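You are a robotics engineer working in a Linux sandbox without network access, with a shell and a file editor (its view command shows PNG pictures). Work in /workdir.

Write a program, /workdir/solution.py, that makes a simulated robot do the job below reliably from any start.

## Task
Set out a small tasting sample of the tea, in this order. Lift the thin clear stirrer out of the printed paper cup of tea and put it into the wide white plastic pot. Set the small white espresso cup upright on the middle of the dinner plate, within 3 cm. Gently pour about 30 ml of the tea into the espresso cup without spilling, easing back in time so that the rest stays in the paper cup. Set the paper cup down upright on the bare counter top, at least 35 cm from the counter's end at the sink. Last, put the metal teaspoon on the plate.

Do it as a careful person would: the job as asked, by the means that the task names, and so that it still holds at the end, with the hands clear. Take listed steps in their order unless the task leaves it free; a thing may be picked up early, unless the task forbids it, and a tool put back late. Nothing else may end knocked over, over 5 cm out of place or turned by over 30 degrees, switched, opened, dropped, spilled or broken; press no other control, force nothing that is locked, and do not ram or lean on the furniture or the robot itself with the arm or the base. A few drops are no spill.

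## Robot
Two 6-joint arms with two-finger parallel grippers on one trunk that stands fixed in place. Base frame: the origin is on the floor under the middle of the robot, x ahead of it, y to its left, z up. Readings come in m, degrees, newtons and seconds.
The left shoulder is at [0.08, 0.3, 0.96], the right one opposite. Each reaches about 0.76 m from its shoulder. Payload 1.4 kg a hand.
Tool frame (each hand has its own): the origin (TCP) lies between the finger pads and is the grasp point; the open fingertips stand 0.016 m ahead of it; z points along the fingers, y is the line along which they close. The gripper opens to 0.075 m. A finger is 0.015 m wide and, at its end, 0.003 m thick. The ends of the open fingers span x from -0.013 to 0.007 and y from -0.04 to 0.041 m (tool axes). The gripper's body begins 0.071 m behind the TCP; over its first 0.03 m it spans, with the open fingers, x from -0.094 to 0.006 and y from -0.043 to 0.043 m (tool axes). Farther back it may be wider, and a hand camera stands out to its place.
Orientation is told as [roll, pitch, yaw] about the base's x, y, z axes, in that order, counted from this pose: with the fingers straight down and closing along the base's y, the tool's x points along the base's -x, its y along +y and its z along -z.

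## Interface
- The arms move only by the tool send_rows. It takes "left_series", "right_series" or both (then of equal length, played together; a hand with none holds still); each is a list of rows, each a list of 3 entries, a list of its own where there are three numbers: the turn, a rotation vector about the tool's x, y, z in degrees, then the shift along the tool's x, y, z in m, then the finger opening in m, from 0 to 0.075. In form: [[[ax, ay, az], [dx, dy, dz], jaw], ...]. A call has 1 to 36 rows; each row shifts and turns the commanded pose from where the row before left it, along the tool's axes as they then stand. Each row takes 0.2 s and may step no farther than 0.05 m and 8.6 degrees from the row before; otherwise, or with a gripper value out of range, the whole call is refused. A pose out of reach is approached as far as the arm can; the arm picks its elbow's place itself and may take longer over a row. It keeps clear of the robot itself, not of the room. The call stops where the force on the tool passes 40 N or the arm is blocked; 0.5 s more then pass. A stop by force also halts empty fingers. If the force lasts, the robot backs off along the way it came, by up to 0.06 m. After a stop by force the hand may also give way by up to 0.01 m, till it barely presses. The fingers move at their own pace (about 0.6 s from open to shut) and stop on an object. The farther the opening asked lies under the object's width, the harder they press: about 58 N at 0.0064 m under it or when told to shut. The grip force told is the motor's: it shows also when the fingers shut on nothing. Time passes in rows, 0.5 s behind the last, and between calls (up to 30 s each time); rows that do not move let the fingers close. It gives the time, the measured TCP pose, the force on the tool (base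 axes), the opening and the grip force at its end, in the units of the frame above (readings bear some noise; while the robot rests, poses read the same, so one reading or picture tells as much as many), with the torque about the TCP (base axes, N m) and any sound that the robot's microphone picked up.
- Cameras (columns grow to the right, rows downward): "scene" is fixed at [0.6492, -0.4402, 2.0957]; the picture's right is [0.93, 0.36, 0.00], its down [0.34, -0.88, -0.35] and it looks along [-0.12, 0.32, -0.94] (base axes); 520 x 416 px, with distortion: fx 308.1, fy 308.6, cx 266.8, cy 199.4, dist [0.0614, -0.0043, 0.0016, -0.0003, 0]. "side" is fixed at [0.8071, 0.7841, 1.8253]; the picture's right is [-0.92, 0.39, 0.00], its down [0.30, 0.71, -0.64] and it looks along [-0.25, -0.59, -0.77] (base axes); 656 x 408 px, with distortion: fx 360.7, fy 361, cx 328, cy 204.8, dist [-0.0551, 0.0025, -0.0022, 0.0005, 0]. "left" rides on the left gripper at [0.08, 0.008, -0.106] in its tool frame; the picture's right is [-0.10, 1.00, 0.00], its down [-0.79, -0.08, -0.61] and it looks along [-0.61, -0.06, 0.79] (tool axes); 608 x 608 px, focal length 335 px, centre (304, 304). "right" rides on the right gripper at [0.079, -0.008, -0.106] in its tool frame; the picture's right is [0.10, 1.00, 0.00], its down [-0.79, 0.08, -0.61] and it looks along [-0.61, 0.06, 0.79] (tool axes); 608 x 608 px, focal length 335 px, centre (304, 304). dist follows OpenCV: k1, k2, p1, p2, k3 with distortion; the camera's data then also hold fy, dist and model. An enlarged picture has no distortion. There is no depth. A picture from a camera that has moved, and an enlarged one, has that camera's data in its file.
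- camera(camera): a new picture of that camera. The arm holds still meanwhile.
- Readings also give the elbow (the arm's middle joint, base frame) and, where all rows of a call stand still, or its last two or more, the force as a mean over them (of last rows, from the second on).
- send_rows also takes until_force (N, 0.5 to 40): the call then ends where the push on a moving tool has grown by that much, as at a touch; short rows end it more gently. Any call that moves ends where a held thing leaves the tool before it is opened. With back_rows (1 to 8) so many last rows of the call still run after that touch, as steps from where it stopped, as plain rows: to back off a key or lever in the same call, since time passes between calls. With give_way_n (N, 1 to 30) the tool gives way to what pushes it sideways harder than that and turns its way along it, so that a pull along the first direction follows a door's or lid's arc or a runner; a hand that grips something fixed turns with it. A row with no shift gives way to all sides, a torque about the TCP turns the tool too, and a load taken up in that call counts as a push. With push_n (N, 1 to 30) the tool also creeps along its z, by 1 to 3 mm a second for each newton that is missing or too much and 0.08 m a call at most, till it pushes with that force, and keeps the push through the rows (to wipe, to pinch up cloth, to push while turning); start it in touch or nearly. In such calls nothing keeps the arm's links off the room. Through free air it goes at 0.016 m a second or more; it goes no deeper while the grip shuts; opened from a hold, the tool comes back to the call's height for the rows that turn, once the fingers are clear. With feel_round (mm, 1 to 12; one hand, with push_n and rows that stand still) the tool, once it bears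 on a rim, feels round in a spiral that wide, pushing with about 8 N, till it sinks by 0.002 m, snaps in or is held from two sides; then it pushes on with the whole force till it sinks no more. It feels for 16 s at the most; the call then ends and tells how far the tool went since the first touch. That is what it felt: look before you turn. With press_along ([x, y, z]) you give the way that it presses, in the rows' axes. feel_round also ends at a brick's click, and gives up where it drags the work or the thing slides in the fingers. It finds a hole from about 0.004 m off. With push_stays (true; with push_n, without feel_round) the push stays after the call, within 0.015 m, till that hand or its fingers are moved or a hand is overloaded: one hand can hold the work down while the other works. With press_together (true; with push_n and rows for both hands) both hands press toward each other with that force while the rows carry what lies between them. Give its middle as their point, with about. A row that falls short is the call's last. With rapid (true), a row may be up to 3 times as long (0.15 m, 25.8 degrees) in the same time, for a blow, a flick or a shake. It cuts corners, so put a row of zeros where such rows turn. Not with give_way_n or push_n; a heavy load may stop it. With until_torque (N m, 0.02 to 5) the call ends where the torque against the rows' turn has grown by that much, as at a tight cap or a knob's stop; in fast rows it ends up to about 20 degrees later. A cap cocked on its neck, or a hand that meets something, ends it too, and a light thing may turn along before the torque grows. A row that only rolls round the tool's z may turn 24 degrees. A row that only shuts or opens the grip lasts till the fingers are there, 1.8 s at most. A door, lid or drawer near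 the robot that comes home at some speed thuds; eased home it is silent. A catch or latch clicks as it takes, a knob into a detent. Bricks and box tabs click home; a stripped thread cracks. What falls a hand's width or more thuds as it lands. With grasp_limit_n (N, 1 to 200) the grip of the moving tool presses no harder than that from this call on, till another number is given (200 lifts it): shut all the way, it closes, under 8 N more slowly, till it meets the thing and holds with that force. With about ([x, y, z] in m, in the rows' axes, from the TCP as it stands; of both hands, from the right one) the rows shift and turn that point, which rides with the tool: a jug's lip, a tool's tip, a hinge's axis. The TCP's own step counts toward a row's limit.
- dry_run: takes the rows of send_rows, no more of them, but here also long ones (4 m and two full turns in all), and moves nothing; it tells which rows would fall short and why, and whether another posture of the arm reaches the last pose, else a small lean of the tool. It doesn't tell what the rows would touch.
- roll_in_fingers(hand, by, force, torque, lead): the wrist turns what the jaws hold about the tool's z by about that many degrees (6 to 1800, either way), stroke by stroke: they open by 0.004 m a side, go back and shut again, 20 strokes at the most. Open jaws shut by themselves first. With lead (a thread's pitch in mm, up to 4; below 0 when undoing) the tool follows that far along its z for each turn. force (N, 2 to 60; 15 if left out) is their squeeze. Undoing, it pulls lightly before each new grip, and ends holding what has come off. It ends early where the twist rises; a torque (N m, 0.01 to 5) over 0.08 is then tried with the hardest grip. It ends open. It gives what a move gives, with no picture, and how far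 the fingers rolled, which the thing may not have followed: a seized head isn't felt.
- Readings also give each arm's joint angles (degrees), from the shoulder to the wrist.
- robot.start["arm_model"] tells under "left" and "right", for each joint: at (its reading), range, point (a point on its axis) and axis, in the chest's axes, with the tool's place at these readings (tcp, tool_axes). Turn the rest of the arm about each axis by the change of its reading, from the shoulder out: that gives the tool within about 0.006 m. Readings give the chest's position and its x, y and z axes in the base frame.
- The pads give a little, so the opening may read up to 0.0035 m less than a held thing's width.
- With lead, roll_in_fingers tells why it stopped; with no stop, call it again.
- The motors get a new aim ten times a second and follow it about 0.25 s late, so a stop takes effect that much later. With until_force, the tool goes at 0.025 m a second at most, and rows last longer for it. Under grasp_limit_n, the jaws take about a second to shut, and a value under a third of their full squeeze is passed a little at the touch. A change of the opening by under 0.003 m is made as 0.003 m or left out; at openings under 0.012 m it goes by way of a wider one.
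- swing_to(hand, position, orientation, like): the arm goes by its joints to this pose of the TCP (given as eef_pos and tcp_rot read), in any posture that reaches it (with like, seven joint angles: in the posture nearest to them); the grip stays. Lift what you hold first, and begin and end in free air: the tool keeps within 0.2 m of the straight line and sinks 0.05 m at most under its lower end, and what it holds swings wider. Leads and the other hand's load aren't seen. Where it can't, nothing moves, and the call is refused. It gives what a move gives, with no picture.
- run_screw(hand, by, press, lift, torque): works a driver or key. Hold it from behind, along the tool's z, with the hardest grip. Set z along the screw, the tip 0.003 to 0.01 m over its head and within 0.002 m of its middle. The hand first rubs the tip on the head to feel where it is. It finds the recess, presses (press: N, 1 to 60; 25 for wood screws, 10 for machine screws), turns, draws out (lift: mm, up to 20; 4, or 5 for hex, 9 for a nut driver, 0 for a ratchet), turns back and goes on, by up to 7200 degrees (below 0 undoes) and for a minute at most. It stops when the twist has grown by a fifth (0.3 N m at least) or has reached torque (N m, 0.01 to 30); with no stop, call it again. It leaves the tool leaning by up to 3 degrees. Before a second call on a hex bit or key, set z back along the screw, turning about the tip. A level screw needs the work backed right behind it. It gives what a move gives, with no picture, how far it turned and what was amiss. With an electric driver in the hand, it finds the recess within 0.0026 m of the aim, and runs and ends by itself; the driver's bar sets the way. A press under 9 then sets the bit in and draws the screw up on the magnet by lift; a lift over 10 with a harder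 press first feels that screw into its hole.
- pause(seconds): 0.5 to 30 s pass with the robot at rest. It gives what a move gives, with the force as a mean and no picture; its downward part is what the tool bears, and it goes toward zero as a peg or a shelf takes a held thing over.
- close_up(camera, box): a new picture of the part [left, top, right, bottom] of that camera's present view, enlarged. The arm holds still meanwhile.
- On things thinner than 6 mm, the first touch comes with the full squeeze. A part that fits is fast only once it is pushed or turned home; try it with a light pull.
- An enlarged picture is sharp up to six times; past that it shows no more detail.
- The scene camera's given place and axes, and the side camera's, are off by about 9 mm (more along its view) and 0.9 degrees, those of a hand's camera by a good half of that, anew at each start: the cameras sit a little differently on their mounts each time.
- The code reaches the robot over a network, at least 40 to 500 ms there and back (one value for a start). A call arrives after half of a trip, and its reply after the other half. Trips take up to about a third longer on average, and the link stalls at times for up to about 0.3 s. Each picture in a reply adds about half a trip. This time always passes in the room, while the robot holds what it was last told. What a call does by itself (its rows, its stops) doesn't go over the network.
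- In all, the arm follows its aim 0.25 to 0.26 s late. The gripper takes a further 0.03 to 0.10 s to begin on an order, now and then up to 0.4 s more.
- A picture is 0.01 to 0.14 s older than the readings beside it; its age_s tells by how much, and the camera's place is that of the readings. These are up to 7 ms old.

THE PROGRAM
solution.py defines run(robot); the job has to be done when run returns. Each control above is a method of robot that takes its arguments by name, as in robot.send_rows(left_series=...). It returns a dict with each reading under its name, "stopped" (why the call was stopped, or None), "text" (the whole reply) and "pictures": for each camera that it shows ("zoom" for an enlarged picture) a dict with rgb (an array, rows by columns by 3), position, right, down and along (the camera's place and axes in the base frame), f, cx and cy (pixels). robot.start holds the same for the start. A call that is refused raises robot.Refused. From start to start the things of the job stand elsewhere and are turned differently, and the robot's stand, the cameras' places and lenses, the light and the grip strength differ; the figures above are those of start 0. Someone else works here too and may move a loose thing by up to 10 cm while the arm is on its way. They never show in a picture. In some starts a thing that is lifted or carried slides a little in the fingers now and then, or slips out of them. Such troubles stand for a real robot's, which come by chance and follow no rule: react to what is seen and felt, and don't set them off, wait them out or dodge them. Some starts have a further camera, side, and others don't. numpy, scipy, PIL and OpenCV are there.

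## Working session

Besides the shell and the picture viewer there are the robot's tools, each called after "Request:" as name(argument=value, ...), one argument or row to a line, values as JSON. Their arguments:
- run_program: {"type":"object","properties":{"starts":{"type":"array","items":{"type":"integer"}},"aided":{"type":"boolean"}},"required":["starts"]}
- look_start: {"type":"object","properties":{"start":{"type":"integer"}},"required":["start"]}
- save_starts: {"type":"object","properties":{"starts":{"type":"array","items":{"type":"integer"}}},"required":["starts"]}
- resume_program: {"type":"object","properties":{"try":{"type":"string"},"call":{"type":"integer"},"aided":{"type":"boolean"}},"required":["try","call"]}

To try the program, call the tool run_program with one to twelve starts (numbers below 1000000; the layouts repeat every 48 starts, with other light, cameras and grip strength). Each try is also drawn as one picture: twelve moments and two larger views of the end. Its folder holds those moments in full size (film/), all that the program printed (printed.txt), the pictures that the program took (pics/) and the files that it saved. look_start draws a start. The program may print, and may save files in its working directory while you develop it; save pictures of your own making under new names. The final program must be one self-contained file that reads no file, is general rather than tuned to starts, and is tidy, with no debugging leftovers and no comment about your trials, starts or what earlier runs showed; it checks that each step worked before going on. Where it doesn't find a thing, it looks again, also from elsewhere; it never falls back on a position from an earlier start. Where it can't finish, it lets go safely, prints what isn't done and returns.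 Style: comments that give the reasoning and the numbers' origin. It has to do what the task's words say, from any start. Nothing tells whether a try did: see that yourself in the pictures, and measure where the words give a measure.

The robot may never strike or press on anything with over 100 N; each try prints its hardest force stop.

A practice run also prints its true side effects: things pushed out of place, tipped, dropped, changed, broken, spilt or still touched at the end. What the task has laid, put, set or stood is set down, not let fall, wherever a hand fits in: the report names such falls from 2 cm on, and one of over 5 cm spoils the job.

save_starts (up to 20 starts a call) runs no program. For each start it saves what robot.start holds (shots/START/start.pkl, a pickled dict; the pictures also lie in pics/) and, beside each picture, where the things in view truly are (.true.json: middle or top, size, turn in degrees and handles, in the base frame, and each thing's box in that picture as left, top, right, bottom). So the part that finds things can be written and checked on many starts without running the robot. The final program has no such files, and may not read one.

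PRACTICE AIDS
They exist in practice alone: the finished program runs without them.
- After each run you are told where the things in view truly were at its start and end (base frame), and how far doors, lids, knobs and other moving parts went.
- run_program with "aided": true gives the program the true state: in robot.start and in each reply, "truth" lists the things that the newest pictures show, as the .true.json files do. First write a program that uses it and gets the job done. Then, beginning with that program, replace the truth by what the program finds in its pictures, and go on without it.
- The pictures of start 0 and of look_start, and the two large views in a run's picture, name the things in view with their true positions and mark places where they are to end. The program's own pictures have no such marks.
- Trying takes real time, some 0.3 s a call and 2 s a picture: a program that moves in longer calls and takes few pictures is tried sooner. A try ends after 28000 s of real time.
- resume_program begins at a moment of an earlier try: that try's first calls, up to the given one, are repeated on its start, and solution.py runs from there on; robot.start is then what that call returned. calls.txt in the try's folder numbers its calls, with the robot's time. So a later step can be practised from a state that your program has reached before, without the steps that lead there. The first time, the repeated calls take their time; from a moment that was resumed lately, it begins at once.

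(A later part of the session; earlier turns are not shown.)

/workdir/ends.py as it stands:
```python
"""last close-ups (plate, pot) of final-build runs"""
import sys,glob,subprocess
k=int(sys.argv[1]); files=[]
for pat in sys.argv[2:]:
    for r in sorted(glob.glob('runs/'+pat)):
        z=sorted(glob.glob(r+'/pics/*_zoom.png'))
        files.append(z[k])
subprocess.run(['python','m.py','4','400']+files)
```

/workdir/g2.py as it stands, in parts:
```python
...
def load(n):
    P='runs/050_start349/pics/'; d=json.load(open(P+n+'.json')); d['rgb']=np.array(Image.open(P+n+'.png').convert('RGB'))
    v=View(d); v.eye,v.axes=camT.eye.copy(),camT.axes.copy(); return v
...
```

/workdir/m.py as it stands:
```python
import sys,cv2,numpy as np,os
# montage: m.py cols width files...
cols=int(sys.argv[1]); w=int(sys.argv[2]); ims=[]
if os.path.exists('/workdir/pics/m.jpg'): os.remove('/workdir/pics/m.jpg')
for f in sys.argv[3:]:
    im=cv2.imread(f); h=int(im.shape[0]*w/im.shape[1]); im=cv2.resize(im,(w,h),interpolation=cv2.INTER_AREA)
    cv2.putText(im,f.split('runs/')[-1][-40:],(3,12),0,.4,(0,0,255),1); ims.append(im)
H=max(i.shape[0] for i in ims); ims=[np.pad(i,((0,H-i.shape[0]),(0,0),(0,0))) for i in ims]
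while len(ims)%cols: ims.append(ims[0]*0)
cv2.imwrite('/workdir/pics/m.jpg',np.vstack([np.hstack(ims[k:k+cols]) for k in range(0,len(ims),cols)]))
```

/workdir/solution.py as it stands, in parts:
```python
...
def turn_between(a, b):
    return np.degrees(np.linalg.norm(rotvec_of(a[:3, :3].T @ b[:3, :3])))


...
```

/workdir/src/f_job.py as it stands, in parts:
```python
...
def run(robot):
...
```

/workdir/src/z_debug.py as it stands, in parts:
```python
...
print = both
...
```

Request:
run_program(
  starts=[349,329,292,288,211,189,39,10,397,445],
)

```text
start 349: the program ran to its end; ended at 375 s after 209 calls; force stops 0; side effects: none; picture: runs/052_start349/film.png
truly, at the start (base frame, m): deli pot middle [0.514, -0.554, 0.881], turned 174.0 degrees; espresso cup middle [0.373, -0.221, 0.878], turned 42.0 degrees; dinner plate middle [0.69, -0.152, 0.862], turned -88.0 degrees; paper cup middle [0.55, -0.448, 0.894], turned -90.0 degrees; cooled counter top top [0.71, 0.6, 0.85], turned -90.0 degrees; teaspoon middle [0.38, -0.483, 0.857], turned -118.0 degrees; ham pack middle [0.43, 0.2, 0.855], turned -90.0 degrees; cooled counter defrost button middle [0.322, -0.491, 0.678], slid to -0.0 (shut 0.0, open 0.004); mince portion middle [0.66, 0.32, 0.889], turned 56.0 degrees; cooled counter standby button middle [0.322, -0.491, 0.663], slid to -0.0 (shut 0.0, open 0.004); mince portion middle [0.66, 0.42, 0.889], turned 67.0 degrees; prep board middle [0.71, 0.42, 0.859], turned -88.0 degrees; mince portion middle [0.66, 0.52, 0.889], turned -174.0 degrees; mince portion middle [0.76, 0.42, 0.889], turned -101.0 degrees; mince portion middle [0.76, 0.52, 0.889], turned 175.0 degrees
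truly, at the end (base frame, m): drink stirrer middle [0.516, -0.568, 0.891], turned 26.0 degrees; deli pot middle [0.514, -0.554, 0.881], turned 174.0 degrees; espresso cup middle [0.695, -0.151, 0.883], turned 32.0 degrees; dinner plate middle [0.69, -0.152, 0.862], turned -88.0 degrees; paper cup middle [0.503, -0.014, 0.894], turned -41.0 degrees; cooled counter top top [0.71, 0.6, 0.85], turned -90.0 degrees; teaspoon middle [0.679, -0.092, 0.873], turned 12.0 degrees
truly, parts that move: cooled counter defrost button slides from 0 (shut) to 4 (open) mm: -0 at the start, -0 to -0 on the way, -0 at the end; cooled counter standby button slides from 0 (shut) to 4 (open) mm: -0 at the start, -0 to -0 on the way, -0 at the end; burger press ram slides from 0 (shut) to 97 (open) mm: -0 at the start, -0 to -0 on the way, -0 at the end; burger press lever turns from 0 (shut) to 92 (open) degrees: -0 at the start, -0 to -0 on the way, -0 at the end; condenser panel turns from 0 (shut) to 95 (open) degrees: 0 at the start, 0 to 0 on the way, 0 at the end
While trying to put the teaspoon on the plate: the teaspoon is no longer where it was.
All done; the sample reads 28 ml.

start 329: the program ran to its end; ended at 355 s after 167 calls; force stops 0; side effects: none; picture: runs/052_start329/film.png
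truly, at the start (base frame, m): drink stirrer middle [0.559, -0.505, 0.907], turned -92.0 degrees; deli pot middle [0.659, -0.545, 0.881], turned -72.0 degrees; espresso cup middle [0.473, -0.336, 0.878], turned -159.0 degrees; dinner plate middle [0.771, -0.26, 0.862], turned 104.0 degrees; paper cup middle [0.55, -0.498, 0.894], turned -90.0 degrees; cooled counter top top [0.71, 0.55, 0.85], turned -90.0 degrees; teaspoon middle [0.459, -0.591, 0.857], turned 92.0 degrees; ham pack middle [0.43, 0.15, 0.855], turned -90.0 degrees; cooled counter defrost button middle [0.322, -0.541, 0.678], slid to -0.0 (shut 0.0, open 0.004); cooled counter standby button middle [0.322, -0.541, 0.663], slid to -0.0 (shut 0.0, open 0.004); mince portion middle [0.66, 0.27, 0.889], turned 56.0 degrees; mince portion middle [0.66, 0.37, 0.889], turned 67.0 degrees; mince portion middle [0.66, 0.47, 0.889], turned -174.0 degrees; prep board middle [0.71, 0.37, 0.859], turned -88.0 degrees; mince portion middle [0.76, 0.37, 0.889], turned -101.0 degrees; mince portion middle [0.76, 0.47, 0.889], turned 175.0 degrees
truly, at the end (base frame, m): drink stirrer middle [0.667, -0.534, 0.891], turned -31.0 degrees; deli pot middle [0.659, -0.545, 0.881], turned -72.0 degrees; espresso cup middle [0.756, -0.263, 0.883], turned -162.0 degrees; dinner plate middle [0.771, -0.26, 0.862], turned 104.0 degrees; paper cup middle [0.629, 0.037, 0.894], turned -42.0 degrees; cooled counter top top [0.71, 0.55, 0.85], turned -90.0 degrees; teaspoon middle [0.747, -0.319, 0.873], turned 166.0 degrees
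truly, parts that move: cooled counter defrost button slides from 0 (shut) to 4 (open) mm: -0 at the start, -0 to -0 on the way, -0 at the end; cooled counter standby button slides from 0 (shut) to 4 (open) mm: -0 at the start, -0 to -0 on the way, -0 at the end; burger press ram slides from 0 (shut) to 97 (open) mm: -0 at the start, -0 to -0 on the way, -0 at the end; burger press lever turns from 0 (shut) to 92 (open) degrees: -0 at the start, -0 to -0 on the way, -0 at the end
All done; the sample reads 34 ml.

start 292: the program ran to its end; ended at 349 s after 201 calls; force stops 0; side effects: none; picture: runs/052_start292/film.png
truly, at the start (base frame, m): drink stirrer middle [0.659, -0.105, 0.907], turned -92.0 degrees; deli pot middle [0.785, -0.22, 0.881], turned 73.0 degrees; espresso cup middle [0.469, 0.066, 0.878], turned 108.0 degrees; dinner plate middle [0.769, 0.191, 0.862], turned 104.0 degrees; paper cup middle [0.65, -0.098, 0.894], turned -90.0 degrees; teaspoon middle [0.441, -0.24, 0.857], turned 59.0 degrees; cooled counter defrost button middle [0.422, -0.141, 0.678], slid to -0.0 (shut 0.0, open 0.004); cooled counter standby button middle [0.422, -0.141, 0.663], slid to -0.0 (shut 0.0, open 0.004); ham pack middle [0.53, 0.55, 0.855], turned -90.0 degrees; deep steel pan middle [0.692, -0.518, 0.94], turned -1.0 degrees
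truly, at the end (base frame, m): drink stirrer middle [0.784, -0.233, 0.891], turned 175.0 degrees; deli pot middle [0.785, -0.22, 0.881], turned 73.0 degrees; espresso cup middle [0.754, 0.196, 0.883], turned 152.0 degrees; dinner plate middle [0.769, 0.191, 0.862], turned 104.0 degrees; paper cup middle [0.739, 0.43, 0.894], turned -33.0 degrees; teaspoon middle [0.762, 0.255, 0.873], turned 9.0 degrees; ham pack middle [0.53, 0.55, 0.855], turned -90.0 degrees
truly, parts that move: cooled counter defrost button slides from 0 (shut) to 4 (open) mm: -0 at the start, -0 to -0 on the way, -0 at the end; cooled counter standby button slides from 0 (shut) to 4 (open) mm: -0 at the start, -0 to -0 on the way, -0 at the end; burger press ram slides from 0 (shut) to 97 (open) mm: -0 at the start, -0 to -0 on the way, -0 at the end; burger press lever turns from 0 (shut) to 92 (open) degrees: -0 at the start, -0 to -0 on the way, -0 at the end; condenser panel turns from 0 (shut) to 95 (open) degrees: 0 at the start, 0 to 0 on the way, 0 at the end
While trying to look over the counter: the left arm was stopped: stopped in row 6 (left hand): the held thing left the tool; the commanded pose is now the measured one.
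All done; the sample reads 29 ml.

start 288: the program ran to its end; ended at 309 s after 167 calls; force stops 0; side effects: none; picture: runs/052_start288/film.png
truly, at the start (base frame, m): deli pot middle [0.686, -0.525, 0.881], turned 169.0 degrees; espresso cup middle [0.432, -0.27, 0.878], turned 137.0 degrees; dinner plate middle [0.72, -0.246, 0.862], turned -102.0 degrees; paper cup middle [0.55, -0.498, 0.894], turned -90.0 degrees; cooled counter top top [0.71, 0.55, 0.85], turned -90.0 degrees; teaspoon middle [0.363, -0.652, 0.857], turned -30.0 degrees; ham pack middle [0.43, 0.15, 0.855], turned -90.0 degrees; cooled counter defrost button middle [0.322, -0.541, 0.678], slid to -0.0 (shut 0.0, open 0.004); cooled counter standby button middle [0.322, -0.541, 0.663], slid to -0.0 (shut 0.0, open 0.004); mince portion middle [0.66, 0.27, 0.889], turned 56.0 degrees; mince portion middle [0.66, 0.37, 0.889], turned 67.0 degrees; mince portion middle [0.66, 0.47, 0.889], turned -174.0 degrees; prep board middle [0.71, 0.37, 0.859], turned -88.0 degrees; mince portion middle [0.76, 0.37, 0.889], turned -101.0 degrees; mince portion middle [0.76, 0.47, 0.889], turned 175.0 degrees
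truly, at the end (base frame, m): drink stirrer middle [0.69, -0.539, 0.891], turned -178.0 degrees; deli pot middle [0.686, -0.525, 0.881], turned 169.0 degrees; espresso cup middle [0.712, -0.242, 0.883], turned 172.0 degrees; dinner plate middle [0.72, -0.246, 0.862], turned -102.0 degrees; paper cup middle [0.557, -0.093, 0.894], turned -48.0 degrees; cooled counter top top [0.71, 0.55, 0.85], turned -90.0 degrees; teaspoon middle [0.706, -0.308, 0.873], turned -14.0 degrees
truly, parts that move: cooled counter defrost button slides from 0 (shut) to 4 (open) mm: -0 at the start, -0 to -0 on the way, -0 at the end; cooled counter standby button slides from 0 (shut) to 4 (open) mm: -0 at the start, -0 to -0 on the way, -0 at the end; burger press ram slides from 0 (shut) to 97 (open) mm: -0 at the start, -0 to -0 on the way, -0 at the end; burger press lever turns from 0 (shut) to 92 (open) degrees: -0 at the start, -0 to -0 on the way, -0 at the end
All done; the sample reads 33 ml.

start 211: the program ran to its end; ended at 379 s after 219 calls; force stops 0; side effects: none; picture: runs/052_start211/film.png
truly, at the start (base frame, m): drink stirrer middle [0.609, -0.055, 0.907], turned -92.0 degrees; deli pot middle [0.792, -0.178, 0.881], turned 83.0 degrees; espresso cup middle [0.482, 0.146, 0.878], turned -148.0 degrees; dinner plate middle [0.739, 0.239, 0.862], turned -32.0 degrees; paper cup middle [0.6, -0.048, 0.894], turned -90.0 degrees; cooled counter top top [0.76, 1.0, 0.85], turned -90.0 degrees; teaspoon middle [0.484, -0.131, 0.857], turned -131.0 degrees; cooled counter defrost button middle [0.372, -0.091, 0.678], slid to -0.0 (shut 0.0, open 0.004); ham pack middle [0.48, 0.6, 0.855], turned -90.0 degrees; cooled counter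 standby button middle [0.372, -0.091, 0.663], slid to -0.0 (shut 0.0, open 0.004); deep steel pan middle [0.642, -0.468, 0.94], turned -1.0 degrees
truly, at the end (base frame, m): drink stirrer middle [0.784, -0.166, 0.893], turned -79.0 degrees; deli pot middle [0.792, -0.178, 0.881], turned 83.0 degrees; espresso cup middle [0.721, 0.238, 0.883], turned -166.0 degrees; dinner plate middle [0.739, 0.239, 0.862], turned -33.0 degrees; paper cup middle [0.675, 0.468, 0.894], turned -49.0 degrees; cooled counter top top [0.76, 1.0, 0.85], turned -90.0 degrees; teaspoon middle [0.733, 0.297, 0.868], turned -15.0 degrees; ham pack middle [0.48, 0.6, 0.855], turned -90.0 degrees
truly, parts that move: cooled counter defrost button slides from 0 (shut) to 4 (open) mm: -0 at the start, -0 to -0 on the way, -0 at the end; cooled counter standby button slides from 0 (shut) to 4 (open) mm: -0 at the start, -0 to -0 on the way, -0 at the end; burger press ram slides from 0 (shut) to 97 (open) mm: -0 at the start, -0 to -0 on the way, -0 at the end; burger press lever turns from 0 (shut) to 92 (open) degrees: -0 at the start, -0 to -0 on the way, -0 at the end
While trying to set the espresso cup on the plate: the espresso cup has slipped out of the fingers.
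While trying to put the teaspoon on the plate: the fingers have missed the teaspoon.
All done; the sample reads 29 ml.

start 189: the program ran to its end; ended at 278 s after 167 calls; force stops 0; side effects: none; picture: runs/052_start189/film.png
truly, at the start (base frame, m): drink stirrer middle [0.559, -0.505, 0.907], turned -92.0 degrees; deli pot middle [0.695, -0.5, 0.881], turned 82.0 degrees; espresso cup middle [0.459, -0.341, 0.878], turned 69.0 degrees; dinner plate middle [0.667, -0.23, 0.862], turned -99.0 degrees; paper cup middle [0.55, -0.498, 0.894], turned -90.0 degrees; cooled counter top top [0.71, 0.55, 0.85], turned -90.0 degrees; teaspoon middle [0.369, -0.52, 0.857], turned -19.0 degrees; ham pack middle [0.43, 0.15, 0.855], turned -90.0 degrees; cooled counter defrost button middle [0.322, -0.541, 0.678], slid to -0.0 (shut 0.0, open 0.004); cooled counter standby button middle [0.322, -0.541, 0.663], slid to -0.0 (shut 0.0, open 0.004); mince portion middle [0.66, 0.27, 0.889], turned 56.0 degrees; mince portion middle [0.66, 0.37, 0.889], turned 67.0 degrees; mince portion middle [0.66, 0.47, 0.889], turned -174.0 degrees; prep board middle [0.71, 0.37, 0.859], turned -88.0 degrees; mince portion middle [0.76, 0.37, 0.889], turned -101.0 degrees; mince portion middle [0.76, 0.47, 0.889], turned 175.0 degrees
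truly, at the end (base frame, m): drink stirrer middle [0.705, -0.491, 0.89], turned -42.0 degrees; deli pot middle [0.695, -0.5, 0.881], turned 81.0 degrees; espresso cup middle [0.679, -0.223, 0.883], turned 41.0 degrees; dinner plate middle [0.667, -0.23, 0.862], turned -99.0 degrees; paper cup middle [0.549, -0.052, 0.894], turned -39.0 degrees; cooled counter top top [0.71, 0.55, 0.85], turned -90.0 degrees; teaspoon middle [0.645, -0.168, 0.874], turned 22.0 degrees
truly, parts that move: cooled counter defrost button slides from 0 (shut) to 4 (open) mm: -0 at the start, -0 to -0 on the way, -0 at the end; cooled counter standby button slides from 0 (shut) to 4 (open) mm: -0 at the start, -0 to -0 on the way, -0 at the end; burger press ram slides from 0 (shut) to 97 (open) mm: -0 at the start, -0 to -0 on the way, -0 at the end; burger press lever turns from 0 (shut) to 92 (open) degrees: -0 at the start, -0 to -0 on the way, -0 at the end
All done; the sample reads 28 ml.

start 39: the program ran to its end; ended at 353 s after 222 calls; force stops 0; side effects: none; picture: runs/052_start39/film.png
truly, at the start (base frame, m): deli pot middle [0.512, -0.626, 0.881], turned 67.0 degrees; espresso cup middle [0.439, -0.245, 0.878], turned 175.0 degrees; dinner plate middle [0.683, -0.2, 0.862], turned 137.0 degrees; paper cup middle [0.55, -0.498, 0.894], turned -90.0 degrees; cooled counter top top [0.71, 0.55, 0.85], turned -90.0 degrees; teaspoon middle [0.35, -0.593, 0.857], turned -125.0 degrees; ham pack middle [0.43, 0.15, 0.855], turned -90.0 degrees; cooled counter defrost button middle [0.322, -0.541, 0.678], slid to -0.0 (shut 0.0, open 0.004); cooled counter standby button middle [0.322, -0.541, 0.663], slid to -0.0 (shut 0.0, open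 0.004); mince portion middle [0.66, 0.27, 0.889], turned 56.0 degrees; mince portion middle [0.66, 0.37, 0.889], turned 67.0 degrees; mince portion middle [0.66, 0.47, 0.889], turned -174.0 degrees; prep board middle [0.71, 0.37, 0.859], turned -88.0 degrees; mince portion middle [0.76, 0.37, 0.889], turned -101.0 degrees; mince portion middle [0.76, 0.47, 0.889], turned 175.0 degrees
truly, at the end (base frame, m): drink stirrer middle [0.463, -0.597, 0.893], turned -59.0 degrees; deli pot middle [0.458, -0.584, 0.881], turned 67.0 degrees; espresso cup middle [0.68, -0.201, 0.883], turned -179.0 degrees; dinner plate middle [0.687, -0.199, 0.862], turned 142.0 degrees; paper cup middle [0.554, -0.03, 0.894], turned -37.0 degrees; cooled counter top top [0.71, 0.55, 0.85], turned -90.0 degrees; teaspoon middle [0.699, -0.259, 0.869], turned 171.0 degrees
truly, parts that move: cooled counter defrost button slides from 0 (shut) to 4 (open) mm: -0 at the start, -0 to -0 on the way, -0 at the end; cooled counter standby button slides from 0 (shut) to 4 (open) mm: -0 at the start, -0 to -0 on the way, -0 at the end; burger press ram slides from 0 (shut) to 97 (open) mm: -0 at the start, -0 to -0 on the way, -0 at the end; burger press lever turns from 0 (shut) to 92 (open) degrees: -0 at the start, -0 to -0 on the way, -0 at the end
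While trying to put the stirrer into the pot: the plastic pot is no longer where it was.
While trying to put the teaspoon on the plate: the right arm was stopped: stopped in row 15 (right hand): the held thing left the tool; the commanded pose is now the measured one.
All done; the sample reads 27 ml.

start 10: the program ran to its end; ended at 315 s after 201 calls; force stops 0; side effects: none; picture: runs/052_start10/film.png
truly, at the start (base frame, m): deli pot middle [0.712, -0.535, 0.881], turned -131.0 degrees; espresso cup middle [0.386, -0.253, 0.878], turned -18.0 degrees; dinner plate middle [0.709, -0.224, 0.862], turned -85.0 degrees; paper cup middle [0.55, -0.498, 0.894], turned -90.0 degrees; cooled counter top top [0.71, 0.55, 0.85], turned -90.0 degrees; teaspoon middle [0.398, -0.554, 0.857], turned -30.0 degrees; ham pack middle [0.43, 0.15, 0.855], turned -90.0 degrees; cooled counter defrost button middle [0.322, -0.541, 0.678], slid to -0.0 (shut 0.0, open 0.004); cooled counter standby button middle [0.322, -0.541, 0.663], slid to -0.0 (shut 0.0, open 0.004); mince portion middle [0.66, 0.27, 0.889], turned 56.0 degrees; mince portion middle [0.66, 0.37, 0.889], turned 67.0 degrees; mince portion middle [0.66, 0.47, 0.889], turned -174.0 degrees; prep board middle [0.71, 0.37, 0.859], turned -88.0 degrees; mince portion middle [0.76, 0.37, 0.889], turned -101.0 degrees; mince portion middle [0.76, 0.47, 0.889], turned 175.0 degrees
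truly, at the end (base frame, m): drink stirrer middle [0.71, -0.549, 0.891], turned -22.0 degrees; deli pot middle [0.712, -0.535, 0.881], turned -131.0 degrees; espresso cup middle [0.72, -0.223, 0.883], turned -11.0 degrees; dinner plate middle [0.709, -0.224, 0.862], turned -85.0 degrees; paper cup middle [0.553, -0.063, 0.894], turned -46.0 degrees; cooled counter top top [0.71, 0.55, 0.85], turned -90.0 degrees; teaspoon middle [0.695, -0.284, 0.873], turned -15.0 degrees
truly, parts that move: cooled counter defrost button slides from 0 (shut) to 4 (open) mm: -0 at the start, -0 to -0 on the way, -0 at the end; cooled counter standby button slides from 0 (shut) to 4 (open) mm: -0 at the start, -0 to -0 on the way, -0 at the end; burger press ram slides from 0 (shut) to 97 (open) mm: -0 at the start, -0 to -0 on the way, -0 at the end; burger press lever turns from 0 (shut) to 92 (open) degrees: -0 at the start, -0 to -0 on the way, -0 at the end; condenser panel turns from 0 (shut) to 95 (open) degrees: 0 at the start, 0 to 0 on the way, 0 at the end
While trying to set the espresso cup on the plate: the espresso cup is no longer where it was.
While trying to set the espresso cup on the plate: the espresso cup has slipped out of the fingers.
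All done; the sample reads 31 ml.

start 397: the program ran to its end; ended at 327 s after 170 calls; force stops 0; side effects: none; picture: runs/052_start397/film.png
truly, at the start (base frame, m): drink stirrer middle [0.559, -0.455, 0.907], turned -92.0 degrees; deli pot middle [0.514, -0.554, 0.881], turned 174.0 degrees; espresso cup middle [0.373, -0.221, 0.878], turned 42.0 degrees; dinner plate middle [0.69, -0.152, 0.862], turned -88.0 degrees; paper cup middle [0.55, -0.448, 0.894], turned -90.0 degrees; cooled counter top top [0.71, 0.6, 0.85], turned -90.0 degrees; teaspoon middle [0.38, -0.483, 0.857], turned -118.0 degrees; ham pack middle [0.43, 0.2, 0.855], turned -90.0 degrees; cooled counter defrost button middle [0.322, -0.491, 0.678], slid to -0.0 (shut 0.0, open 0.004); mince portion middle [0.66, 0.32, 0.889], turned 56.0 degrees; cooled counter standby button middle [0.322, -0.491, 0.663], slid to -0.0 (shut 0.0, open 0.004); mince portion middle [0.66, 0.42, 0.889], turned 67.0 degrees; prep board middle [0.71, 0.42, 0.859], turned -88.0 degrees; mince portion middle [0.66, 0.52, 0.889], turned -174.0 degrees; mince portion middle [0.76, 0.42, 0.889], turned -101.0 degrees; mince portion middle [0.76, 0.52, 0.889], turned 175.0 degrees
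truly, at the end (base frame, m): drink stirrer middle [0.517, -0.568, 0.891], turned 25.0 degrees; deli pot middle [0.514, -0.554, 0.881], turned 174.0 degrees; espresso cup middle [0.703, -0.146, 0.883], turned 33.0 degrees; dinner plate middle [0.69, -0.152, 0.862], turned -88.0 degrees; paper cup middle [0.525, -0.02, 0.894], turned -38.0 degrees; cooled counter top top [0.71, 0.6, 0.85], turned -90.0 degrees; teaspoon middle [0.706, -0.214, 0.87], turned -14.0 degrees
truly, parts that move: cooled counter defrost button slides from 0 (shut) to 4 (open) mm: -0 at the start, -0 to -0 on the way, -0 at the end; cooled counter standby button slides from 0 (shut) to 4 (open) mm: -0 at the start, -0 to -0 on the way, -0 at the end; burger press ram slides from 0 (shut) to 97 (open) mm: -0 at the start, -0 to -0 on the way, -0 at the end; burger press lever turns from 0 (shut) to 92 (open) degrees: -0 at the start, -0 to -0 on the way, -0 at the end; condenser panel turns from 0 (shut) to 95 (open) degrees: 0 at the start, 0 to 0 on the way, 0 at the end
All done; the sample reads 31 ml.

start 445: the program ran to its end; ended at 297 s after 175 calls; force stops 0; side effects: none; picture: runs/052_start445/film.png
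truly, at the start (base frame, m): drink stirrer middle [0.559, -0.455, 0.907], turned -92.0 degrees; deli pot middle [0.514, -0.554, 0.881], turned 174.0 degrees; espresso cup middle [0.373, -0.221, 0.878], turned 42.0 degrees; dinner plate middle [0.69, -0.152, 0.862], turned -88.0 degrees; paper cup middle [0.55, -0.448, 0.894], turned -90.0 degrees; cooled counter top top [0.71, 0.6, 0.85], turned -90.0 degrees; teaspoon middle [0.38, -0.483, 0.857], turned -118.0 degrees; ham pack middle [0.43, 0.2, 0.855], turned -90.0 degrees; cooled counter defrost button middle [0.322, -0.491, 0.678], slid to -0.0 (shut 0.0, open 0.004); mince portion middle [0.66, 0.32, 0.889], turned 56.0 degrees; cooled counter standby button middle [0.322, -0.491, 0.663], slid to -0.0 (shut 0.0, open 0.004); mince portion middle [0.66, 0.42, 0.889], turned 67.0 degrees; prep board middle [0.71, 0.42, 0.859], turned -88.0 degrees; mince portion middle [0.66, 0.52, 0.889], turned -174.0 degrees; mince portion middle [0.76, 0.42, 0.889], turned -101.0 degrees; mince portion middle [0.76, 0.52, 0.889], turned 175.0 degrees
truly, at the end (base frame, m): drink stirrer middle [0.521, -0.566, 0.893], turned -72.0 degrees; deli pot middle [0.514, -0.554, 0.881], turned 174.0 degrees; espresso cup middle [0.702, -0.149, 0.883], turned 24.0 degrees; dinner plate middle [0.69, -0.152, 0.862], turned -88.0 degrees; paper cup middle [0.518, -0.019, 0.894], turned -36.0 degrees; cooled counter top top [0.71, 0.6, 0.85], turned -90.0 degrees; teaspoon middle [0.661, -0.097, 0.869], turned 6.0 degrees
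truly, parts that move: cooled counter defrost button slides from 0 (shut) to 4 (open) mm: -0 at the start, -0 to -0 on the way, -0 at the end; cooled counter standby button slides from 0 (shut) to 4 (open) mm: -0 at the start, -0 to -0 on the way, -0 at the end; burger press ram slides from 0 (shut) to 97 (open) mm: -0 at the start, -0 to -0 on the way, -0 at the end; burger press lever turns from 0 (shut) to 92 (open) degrees: -0 at the start, -0 to -0 on the way, -0 at the end
All done; the sample reads 30 ml.
```

```bash
cd /workdir; python ends.py -5 '052_*'; cp pics/m.jpg pics/m1.jpg; python ends.py -5 '050_*'; python - <<'E'
import glob,re,numpy as np
for f in sorted(glob.glob('runs/052*/trace.txt')):
    print(f[5:-10])
    for l in open(f):
        m=re.match(r'\s+(\d+) grip (paper|espresso) cup \[(.*?)\] \[(.*?)\] \[(.*?)\]',l)
        if m:
            s,t,r=(np.array(m[k].split(),float) for k in (3,4,5))
            if np.linalg.norm(t)>2.5 or np.linalg.norm(r)>3 or s[:3].min()<.55: print('   ',l.strip())
        elif ' tilt ' in l or 'While' in l or 'BUG' in l: print('   ',l.strip()[:110])
        elif ' level ' in l and 'overhead' not in l: print('   ',l.strip()[:110])
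E
```

```text
052_start10
    While trying to set the espresso cup on the plate: the espresso cup is no longer where it was.
    While trying to set the espresso cup on the plate: the espresso cup has slipped out of the fingers.
    117 level [ 0.0418 71.0072  0.    ]
    134 tilt [16.5   2.2  63.94 63.87]
    142 level [ 0.0193 14.3091  1.    ]
    148 tilt [28.5   2.82 67.86 67.78]
    157 level [ 0.0283 30.8496  0.    ]
052_start189
    82 level [ 0.0414 70.1207  0.    ]
    99 tilt [16.5   2.2  64.18 64.08]
    109 level [ 0.0207 16.8112  0.    ]
    115 tilt [28.5   2.07 67.36 67.08]
    124 level [ 0.0267 27.8296  0.    ]
052_start211
    While trying to set the espresso cup on the plate: the espresso cup has slipped out of the fingers.
    103 level [ 0.0418 71.0072  0.    ]
    121 tilt [16.5   2.2  63.94 64.12]
    130 level [ 0.0177 11.6033  0.    ]
    136 tilt [28.5   3.41 68.45 68.49]
    145 level [ 0.0273 28.958   0.    ]
    While trying to put the teaspoon on the plate: the fingers have missed the teaspoon.
052_start288
    80 level [ 0.0418 71.0072  0.    ]
    97 tilt [16.5   2.2  63.94 63.88]
    106 level [ 0.0181 12.2544  0.    ]
    108 grip paper cup [0.82 0.79 0.81 0.59] [-3.4  1.2 -2.1] [ 0.4 -0.1  1.8]
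    112 tilt [28.5   4.6  69.64 69.64]
    122 level [ 0.0293 32.7547  0.    ]
052_start292
    84 level [ 0.0418 71.0072  0.    ]
    102 tilt [16.5   2.2  63.94 63.75]
    While trying to look over the counter: the left arm was stopped: stopped in row 6 (left hand): the held thing 
    114 level [ 0.0207 16.8112  0.    ]
    116 grip paper cup [0.87 0.82 0.79 0.54] [ 6.5 -0.7  8. ] [-0.1  9.4 -0.4]
    120 tilt [28.5   1.94 66.98 67.13]
    129 level [ 0.0273 28.958   0.    ]
052_start329
    81 level [ 0.0416 70.5635  0.    ]
    98 tilt [16.5   2.2  64.06 64.02]
    107 level [ 0.0201 15.7357  0.    ]
    109 grip paper cup [0.81 0.81 0.88 0.61] [-2.1  0.7 -1.4] [0.3 0.  1.2]
    113 tilt [28.5   3.25 68.42 68.77]
    122 level [ 0.0297 33.5206  0.    ]
    124 grip paper cup [0.88 0.86 0.83 0.57] [-2.9 -2.7 -3.2] [-0.4  0.1 -4.6]
052_start349
    81 level [ 0.0416 70.5635  0.    ]
    99 tilt [16.5   2.2  64.06 63.75]
    108 level [ 0.0185 12.9223  0.    ]
    114 tilt [28.5   1.09 66.26 65.82]
    123 level [ 0.0251 24.8442  0.    ]
    129 tilt [28.5   1.65 66.82 66.37]
    138 level [ 0.0269 28.2052  0.    ]
    While trying to put the teaspoon on the plate: the teaspoon is no longer where it was.
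052_start39
    While trying to put the stirrer into the pot: the plastic pot is no longer where it was.
    91 level [ 0.0412 69.6787  0.    ]
    109 tilt [16.5   2.2  64.3  63.81]
    118 level [ 0.0177 11.6033  0.    ]
    120 grip paper cup [0.76 0.81 0.71 0.55] [-2.1  2.3  0.7] [0.1 2.3 2.7]
    122 grip paper cup [0.81 0.87 0.71 0.63] [-1.5  0.5  0.8] [ 0.3 -2.6  1.6]
    125 tilt [28.5   2.9  68.32 67.86]
    134 level [ 0.0261 26.7061  0.    ]
    While trying to put the teaspoon on the plate: the right arm was stopped: stopped in row 15 (right hand): the 
052_start397
    83 level [ 0.0416 70.5635  0.    ]
    100 tilt [16.5   2.2  64.06 63.89]
    109 level [ 0.0187 13.2626  0.    ]
    115 tilt [28.5   3.73 68.9  68.43]
    124 level [ 0.0283 30.8496  0.    ]
052_start445
    85 level [ 0.0418 71.0072  0.    ]
    102 tilt [16.5   2.2  63.94 64.04]
    111 level [ 0.0189 13.6071  0.    ]
    117 tilt [28.5   3.07 68.11 68.41]
    126 level [ 0.0281 30.4702  0.    ]
```

View /workdir/pics/m1.jpg

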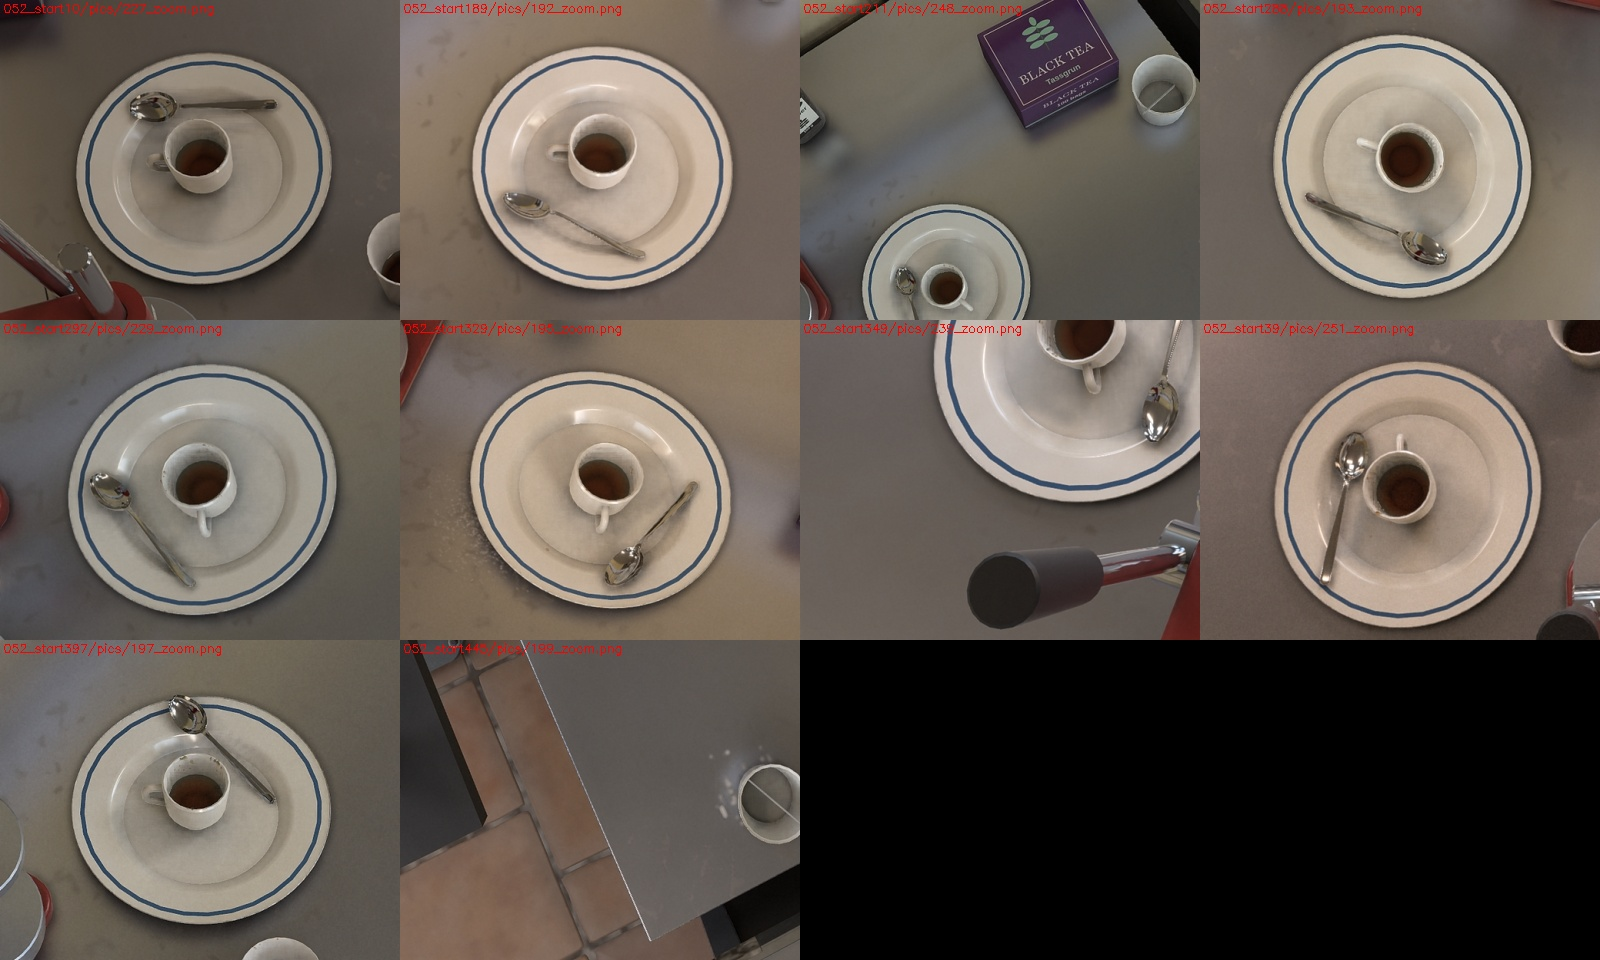

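```bash
cd /workdir; cat ends.py; grep -h -m1 " level \[0.0[34]" runs/0[2-5]*/trace.txt 2>/dev/null | wc -l; for f in runs/0[2-5]*/trace.txt; do grep -m1 " pour " $f | sed 's/.*\[ *//' | awk '{printf "%d\n", $1}'; done | sort -n | uniq -c | tr '\n' ';'; cat > plates.py <<'E'
import sys,glob,json,subprocess,numpy as np,cv2
# the last close-up of each run that is filled by the plate (most blue line pixels, centred)
fs=[]
for d in sorted(glob.glob('runs/'+sys.argv[1]+'/')):
    best=None
    for f in sorted(glob.glob(d+'pics/*_zoom.png'))[::-1][:25]:
        im=cv2.imread(f).astype(int); b=(im[...,0]>im[...,2]+22)&(im[...,1]>im[...,2]+8)
        if b.sum()<1200: continue
        ys,xs=np.nonzero(b); h,w=b.shape
        if abs(xs.mean()-w/2)<45 and abs(ys.mean()-h/2)<45 and xs.std()>75: best=f; break
    fs.append(best or d+'film.png')
subprocess.run(['python','m.py','4','450']+fs)
E
python plates.py '050_*'; cp pics/m.jpg pics/m1.jpg; python plates.py '052_start[34]4*'
```

```text
"""last close-ups (plate, pot) of final-build runs"""
import sys,glob,subprocess
k=int(sys.argv[1]); files=[]
for pat in sys.argv[2:]:
    for r in sorted(glob.glob('runs/'+pat)):
        z=sorted(glob.glob(r+'/pics/*_zoom.png'))
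        files.append(z[k])
subprocess.run(['python','m.py','4','400']+files)
0
     10 0;      1 68;      1 69;     63 70;     19 71;      3 72;
```

View /workdir/pics/m1.jpg

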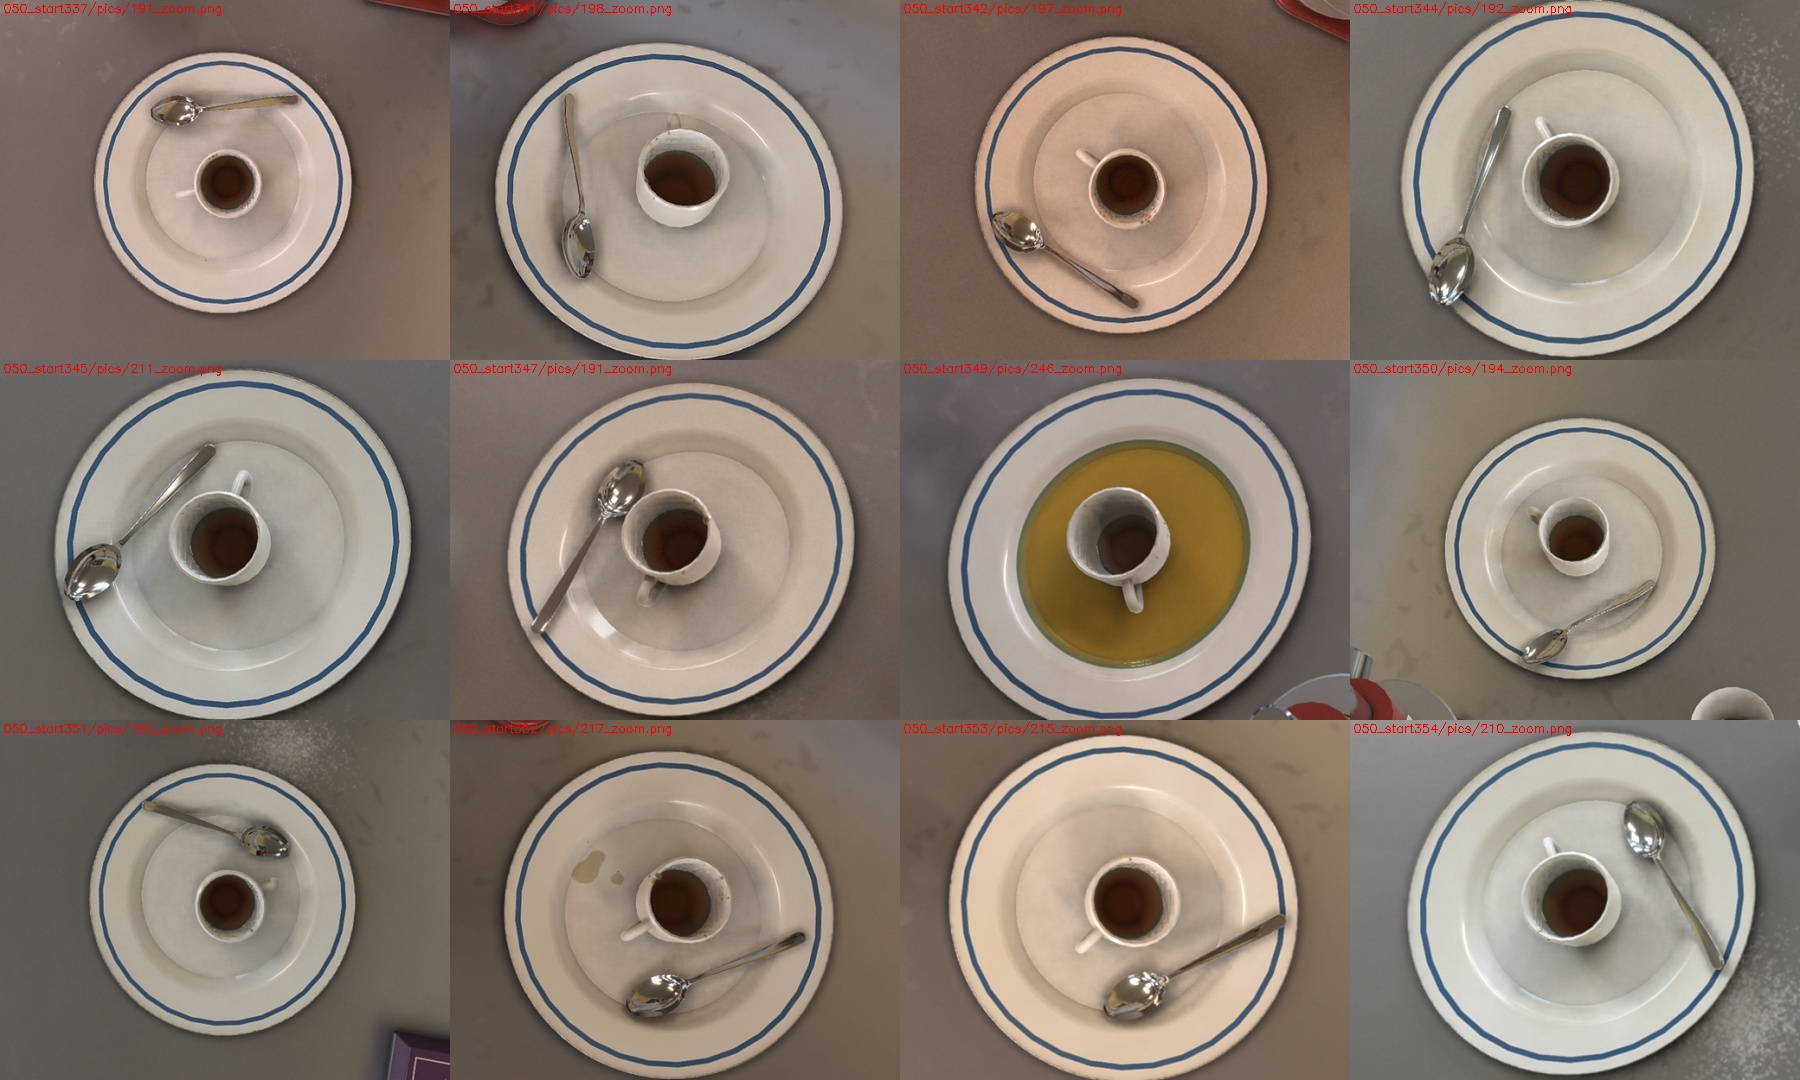

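View /workdir/pics/m.jpg

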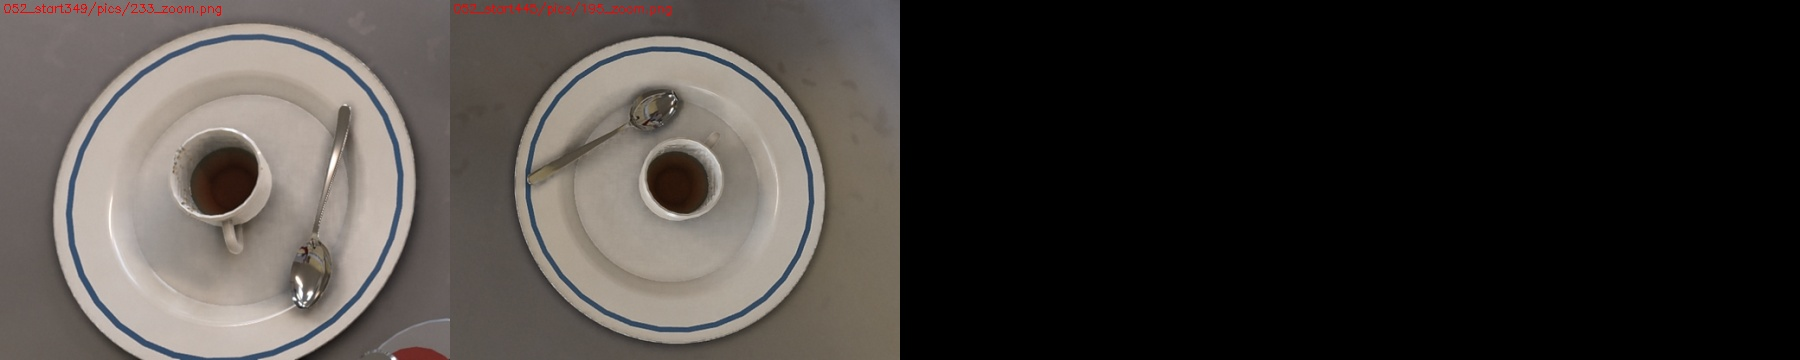

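```bash
cd /workdir; python - <<'E'
import pickle,numpy as np,glob,re
from solution import *
from builtins import print
np.set_printoptions(suppress=True, linewidth=200)
D=pickle.load(open('grips.pkl','rb'));R=pickle.load(open('grips_new2.pkl','rb'))
idx={(e['run'],e['n']):i for i,e in enumerate(D)}
rows=[]
for f in sorted(glob.glob('runs/0[2-4]*/trace.txt')):
    run=f[5:-10]; last=None; prev=None
    for l in open(f):
        m=re.match(r'\s+(\d+) grip paper',l)
        if m and (run,int(m[1])) in idx:
            last=idx[run,int(m[1])]
            if D[last]['fresh']: prev=None
        if ' tilt [' in l and last is not None:
            if prev is not None:
                d=R[last]['grip']@np.linalg.inv(R[prev]['grip']); up=R[prev]['grip'][:3,2]; a=R[last]['grip'][:3,2]
                rows.append([np.linalg.norm(d[:3,3])*1000,turn_between(R[last]['grip'],R[prev]['grip']),*np.degrees(np.cross(up,a))])
            prev=last
r=np.array(rows); r=r[np.argsort(r[:,1])]; print(len(r)); print(r[len(r)//2:].round(1).tolist()); print(r[r[:,1]<1].std(0).round(2))
for f in sorted(glob.glob('runs/052*/trace.txt')):
    T=None
    for l in open(f):
        m=re.match(r'\s+(\d+) grip paper cup \[(.*?)\] \[(.*?)\] \[(.*?)\]',l)
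        if m and T is not None: T=T+np.r_[np.array(m[3].split(),float),np.array(m[4].split(),float)]
        if ' tilt [' in l:
            if T is not None: print(f[5:-10],T.round(1))
            T=np.zeros(6)
E
```

```text
72
[[0.4, 0.4, -0.0, 0.3, 0.0], [0.4, 0.4, 0.1, -0.3, -0.1], [1.1, 0.4, -0.0, -0.1, 0.0], [0.2, 0.4, 0.0, -0.1, -0.0], [0.3, 0.5, 0.0, -0.1, -0.1], [0.1, 0.5, 0.1, 0.2, -0.1], [3.5, 0.5, -0.3, 0.3, 0.3], [1.2, 0.5, -0.0, -0.5, 0.0], [1.3, 0.6, -0.0, -0.3, 0.1], [0.2, 0.6, -0.1, -0.6, 0.2], [0.4, 0.7, -0.3, 0.3, 0.6], [1.0, 0.8, 0.2, -0.5, -0.5], [0.5, 0.8, -0.0, -0.8, 0.0], [1.2, 1.0, 0.3, -0.7, -0.6], [1.2, 1.1, -0.5, -0.1, 0.9], [1.1, 1.1, -0.5, 0.3, 0.9], [0.7, 1.1, 0.2, 0.3, -0.4], [1.9, 1.2, 0.5, 0.2, -1.1], [2.2, 1.4, -0.6, 0.5, 1.1], [1.2, 1.5, -0.4, 1.1, 0.9], [7.0, 1.5, -0.6, -1.0, 1.0], [4.8, 1.6, -0.8, 0.0, 1.4], [1.4, 1.7, -0.8, 0.6, 1.5], [0.9, 1.9, -0.8, 0.8, 1.5], [3.5, 2.1, -0.8, 0.2, 1.5], [2.4, 2.1, 0.6, -1.6, -1.2], [4.6, 2.2, -1.0, 0.1, 1.9], [4.9, 2.4, -0.3, -2.4, 0.5], [0.7, 2.5, 0.2, -2.4, 0.1], [2.7, 2.7, -1.1, 0.1, 2.0], [2.3, 3.6, -0.0, -3.6, 0.5], [3.4, 4.1, 0.2, -3.8, 0.2], [3.5, 4.2, -1.3, -3.2, 2.5], [3.0, 4.5, 1.3, -3.3, -2.2], [2.9, 4.6, 1.9, -1.5, -3.4], [3.8, 4.7, -1.7, -2.5, 3.1]]
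[0.52 0.19 0.09 0.23 0.17]
052_start10 [ 0.   0.   0.  -0.1 -0.1 -0.1]
052_start189 [-0.1 -0.2  0.2 -0.1  0.1  0. ]
052_start211 [ 0.   0.   0.  -0.1 -0.1  0. ]
052_start288 [-3.4  1.3 -2.1  0.4  0.2  1.9]
052_start292 [ 6.2 -0.6  8.3  0.   9.4 -0.5]
052_start329 [-2.1  0.7 -1.5  0.2  0.   1.2]
052_start349 [-0.5 -1.5 -1.6  0.9  0.1 -1.6]
052_start349 [ 0.   0.   0.   0.   0.  -0.1]
052_start39 [-3.6  2.8  1.5  0.4 -0.3  4.3]
052_start397 [-0.2  0.7 -0.8 -0.7  0.   0.8]
052_start445 [-0.1  0.  -0.1  0.   0.  -0.1]
```

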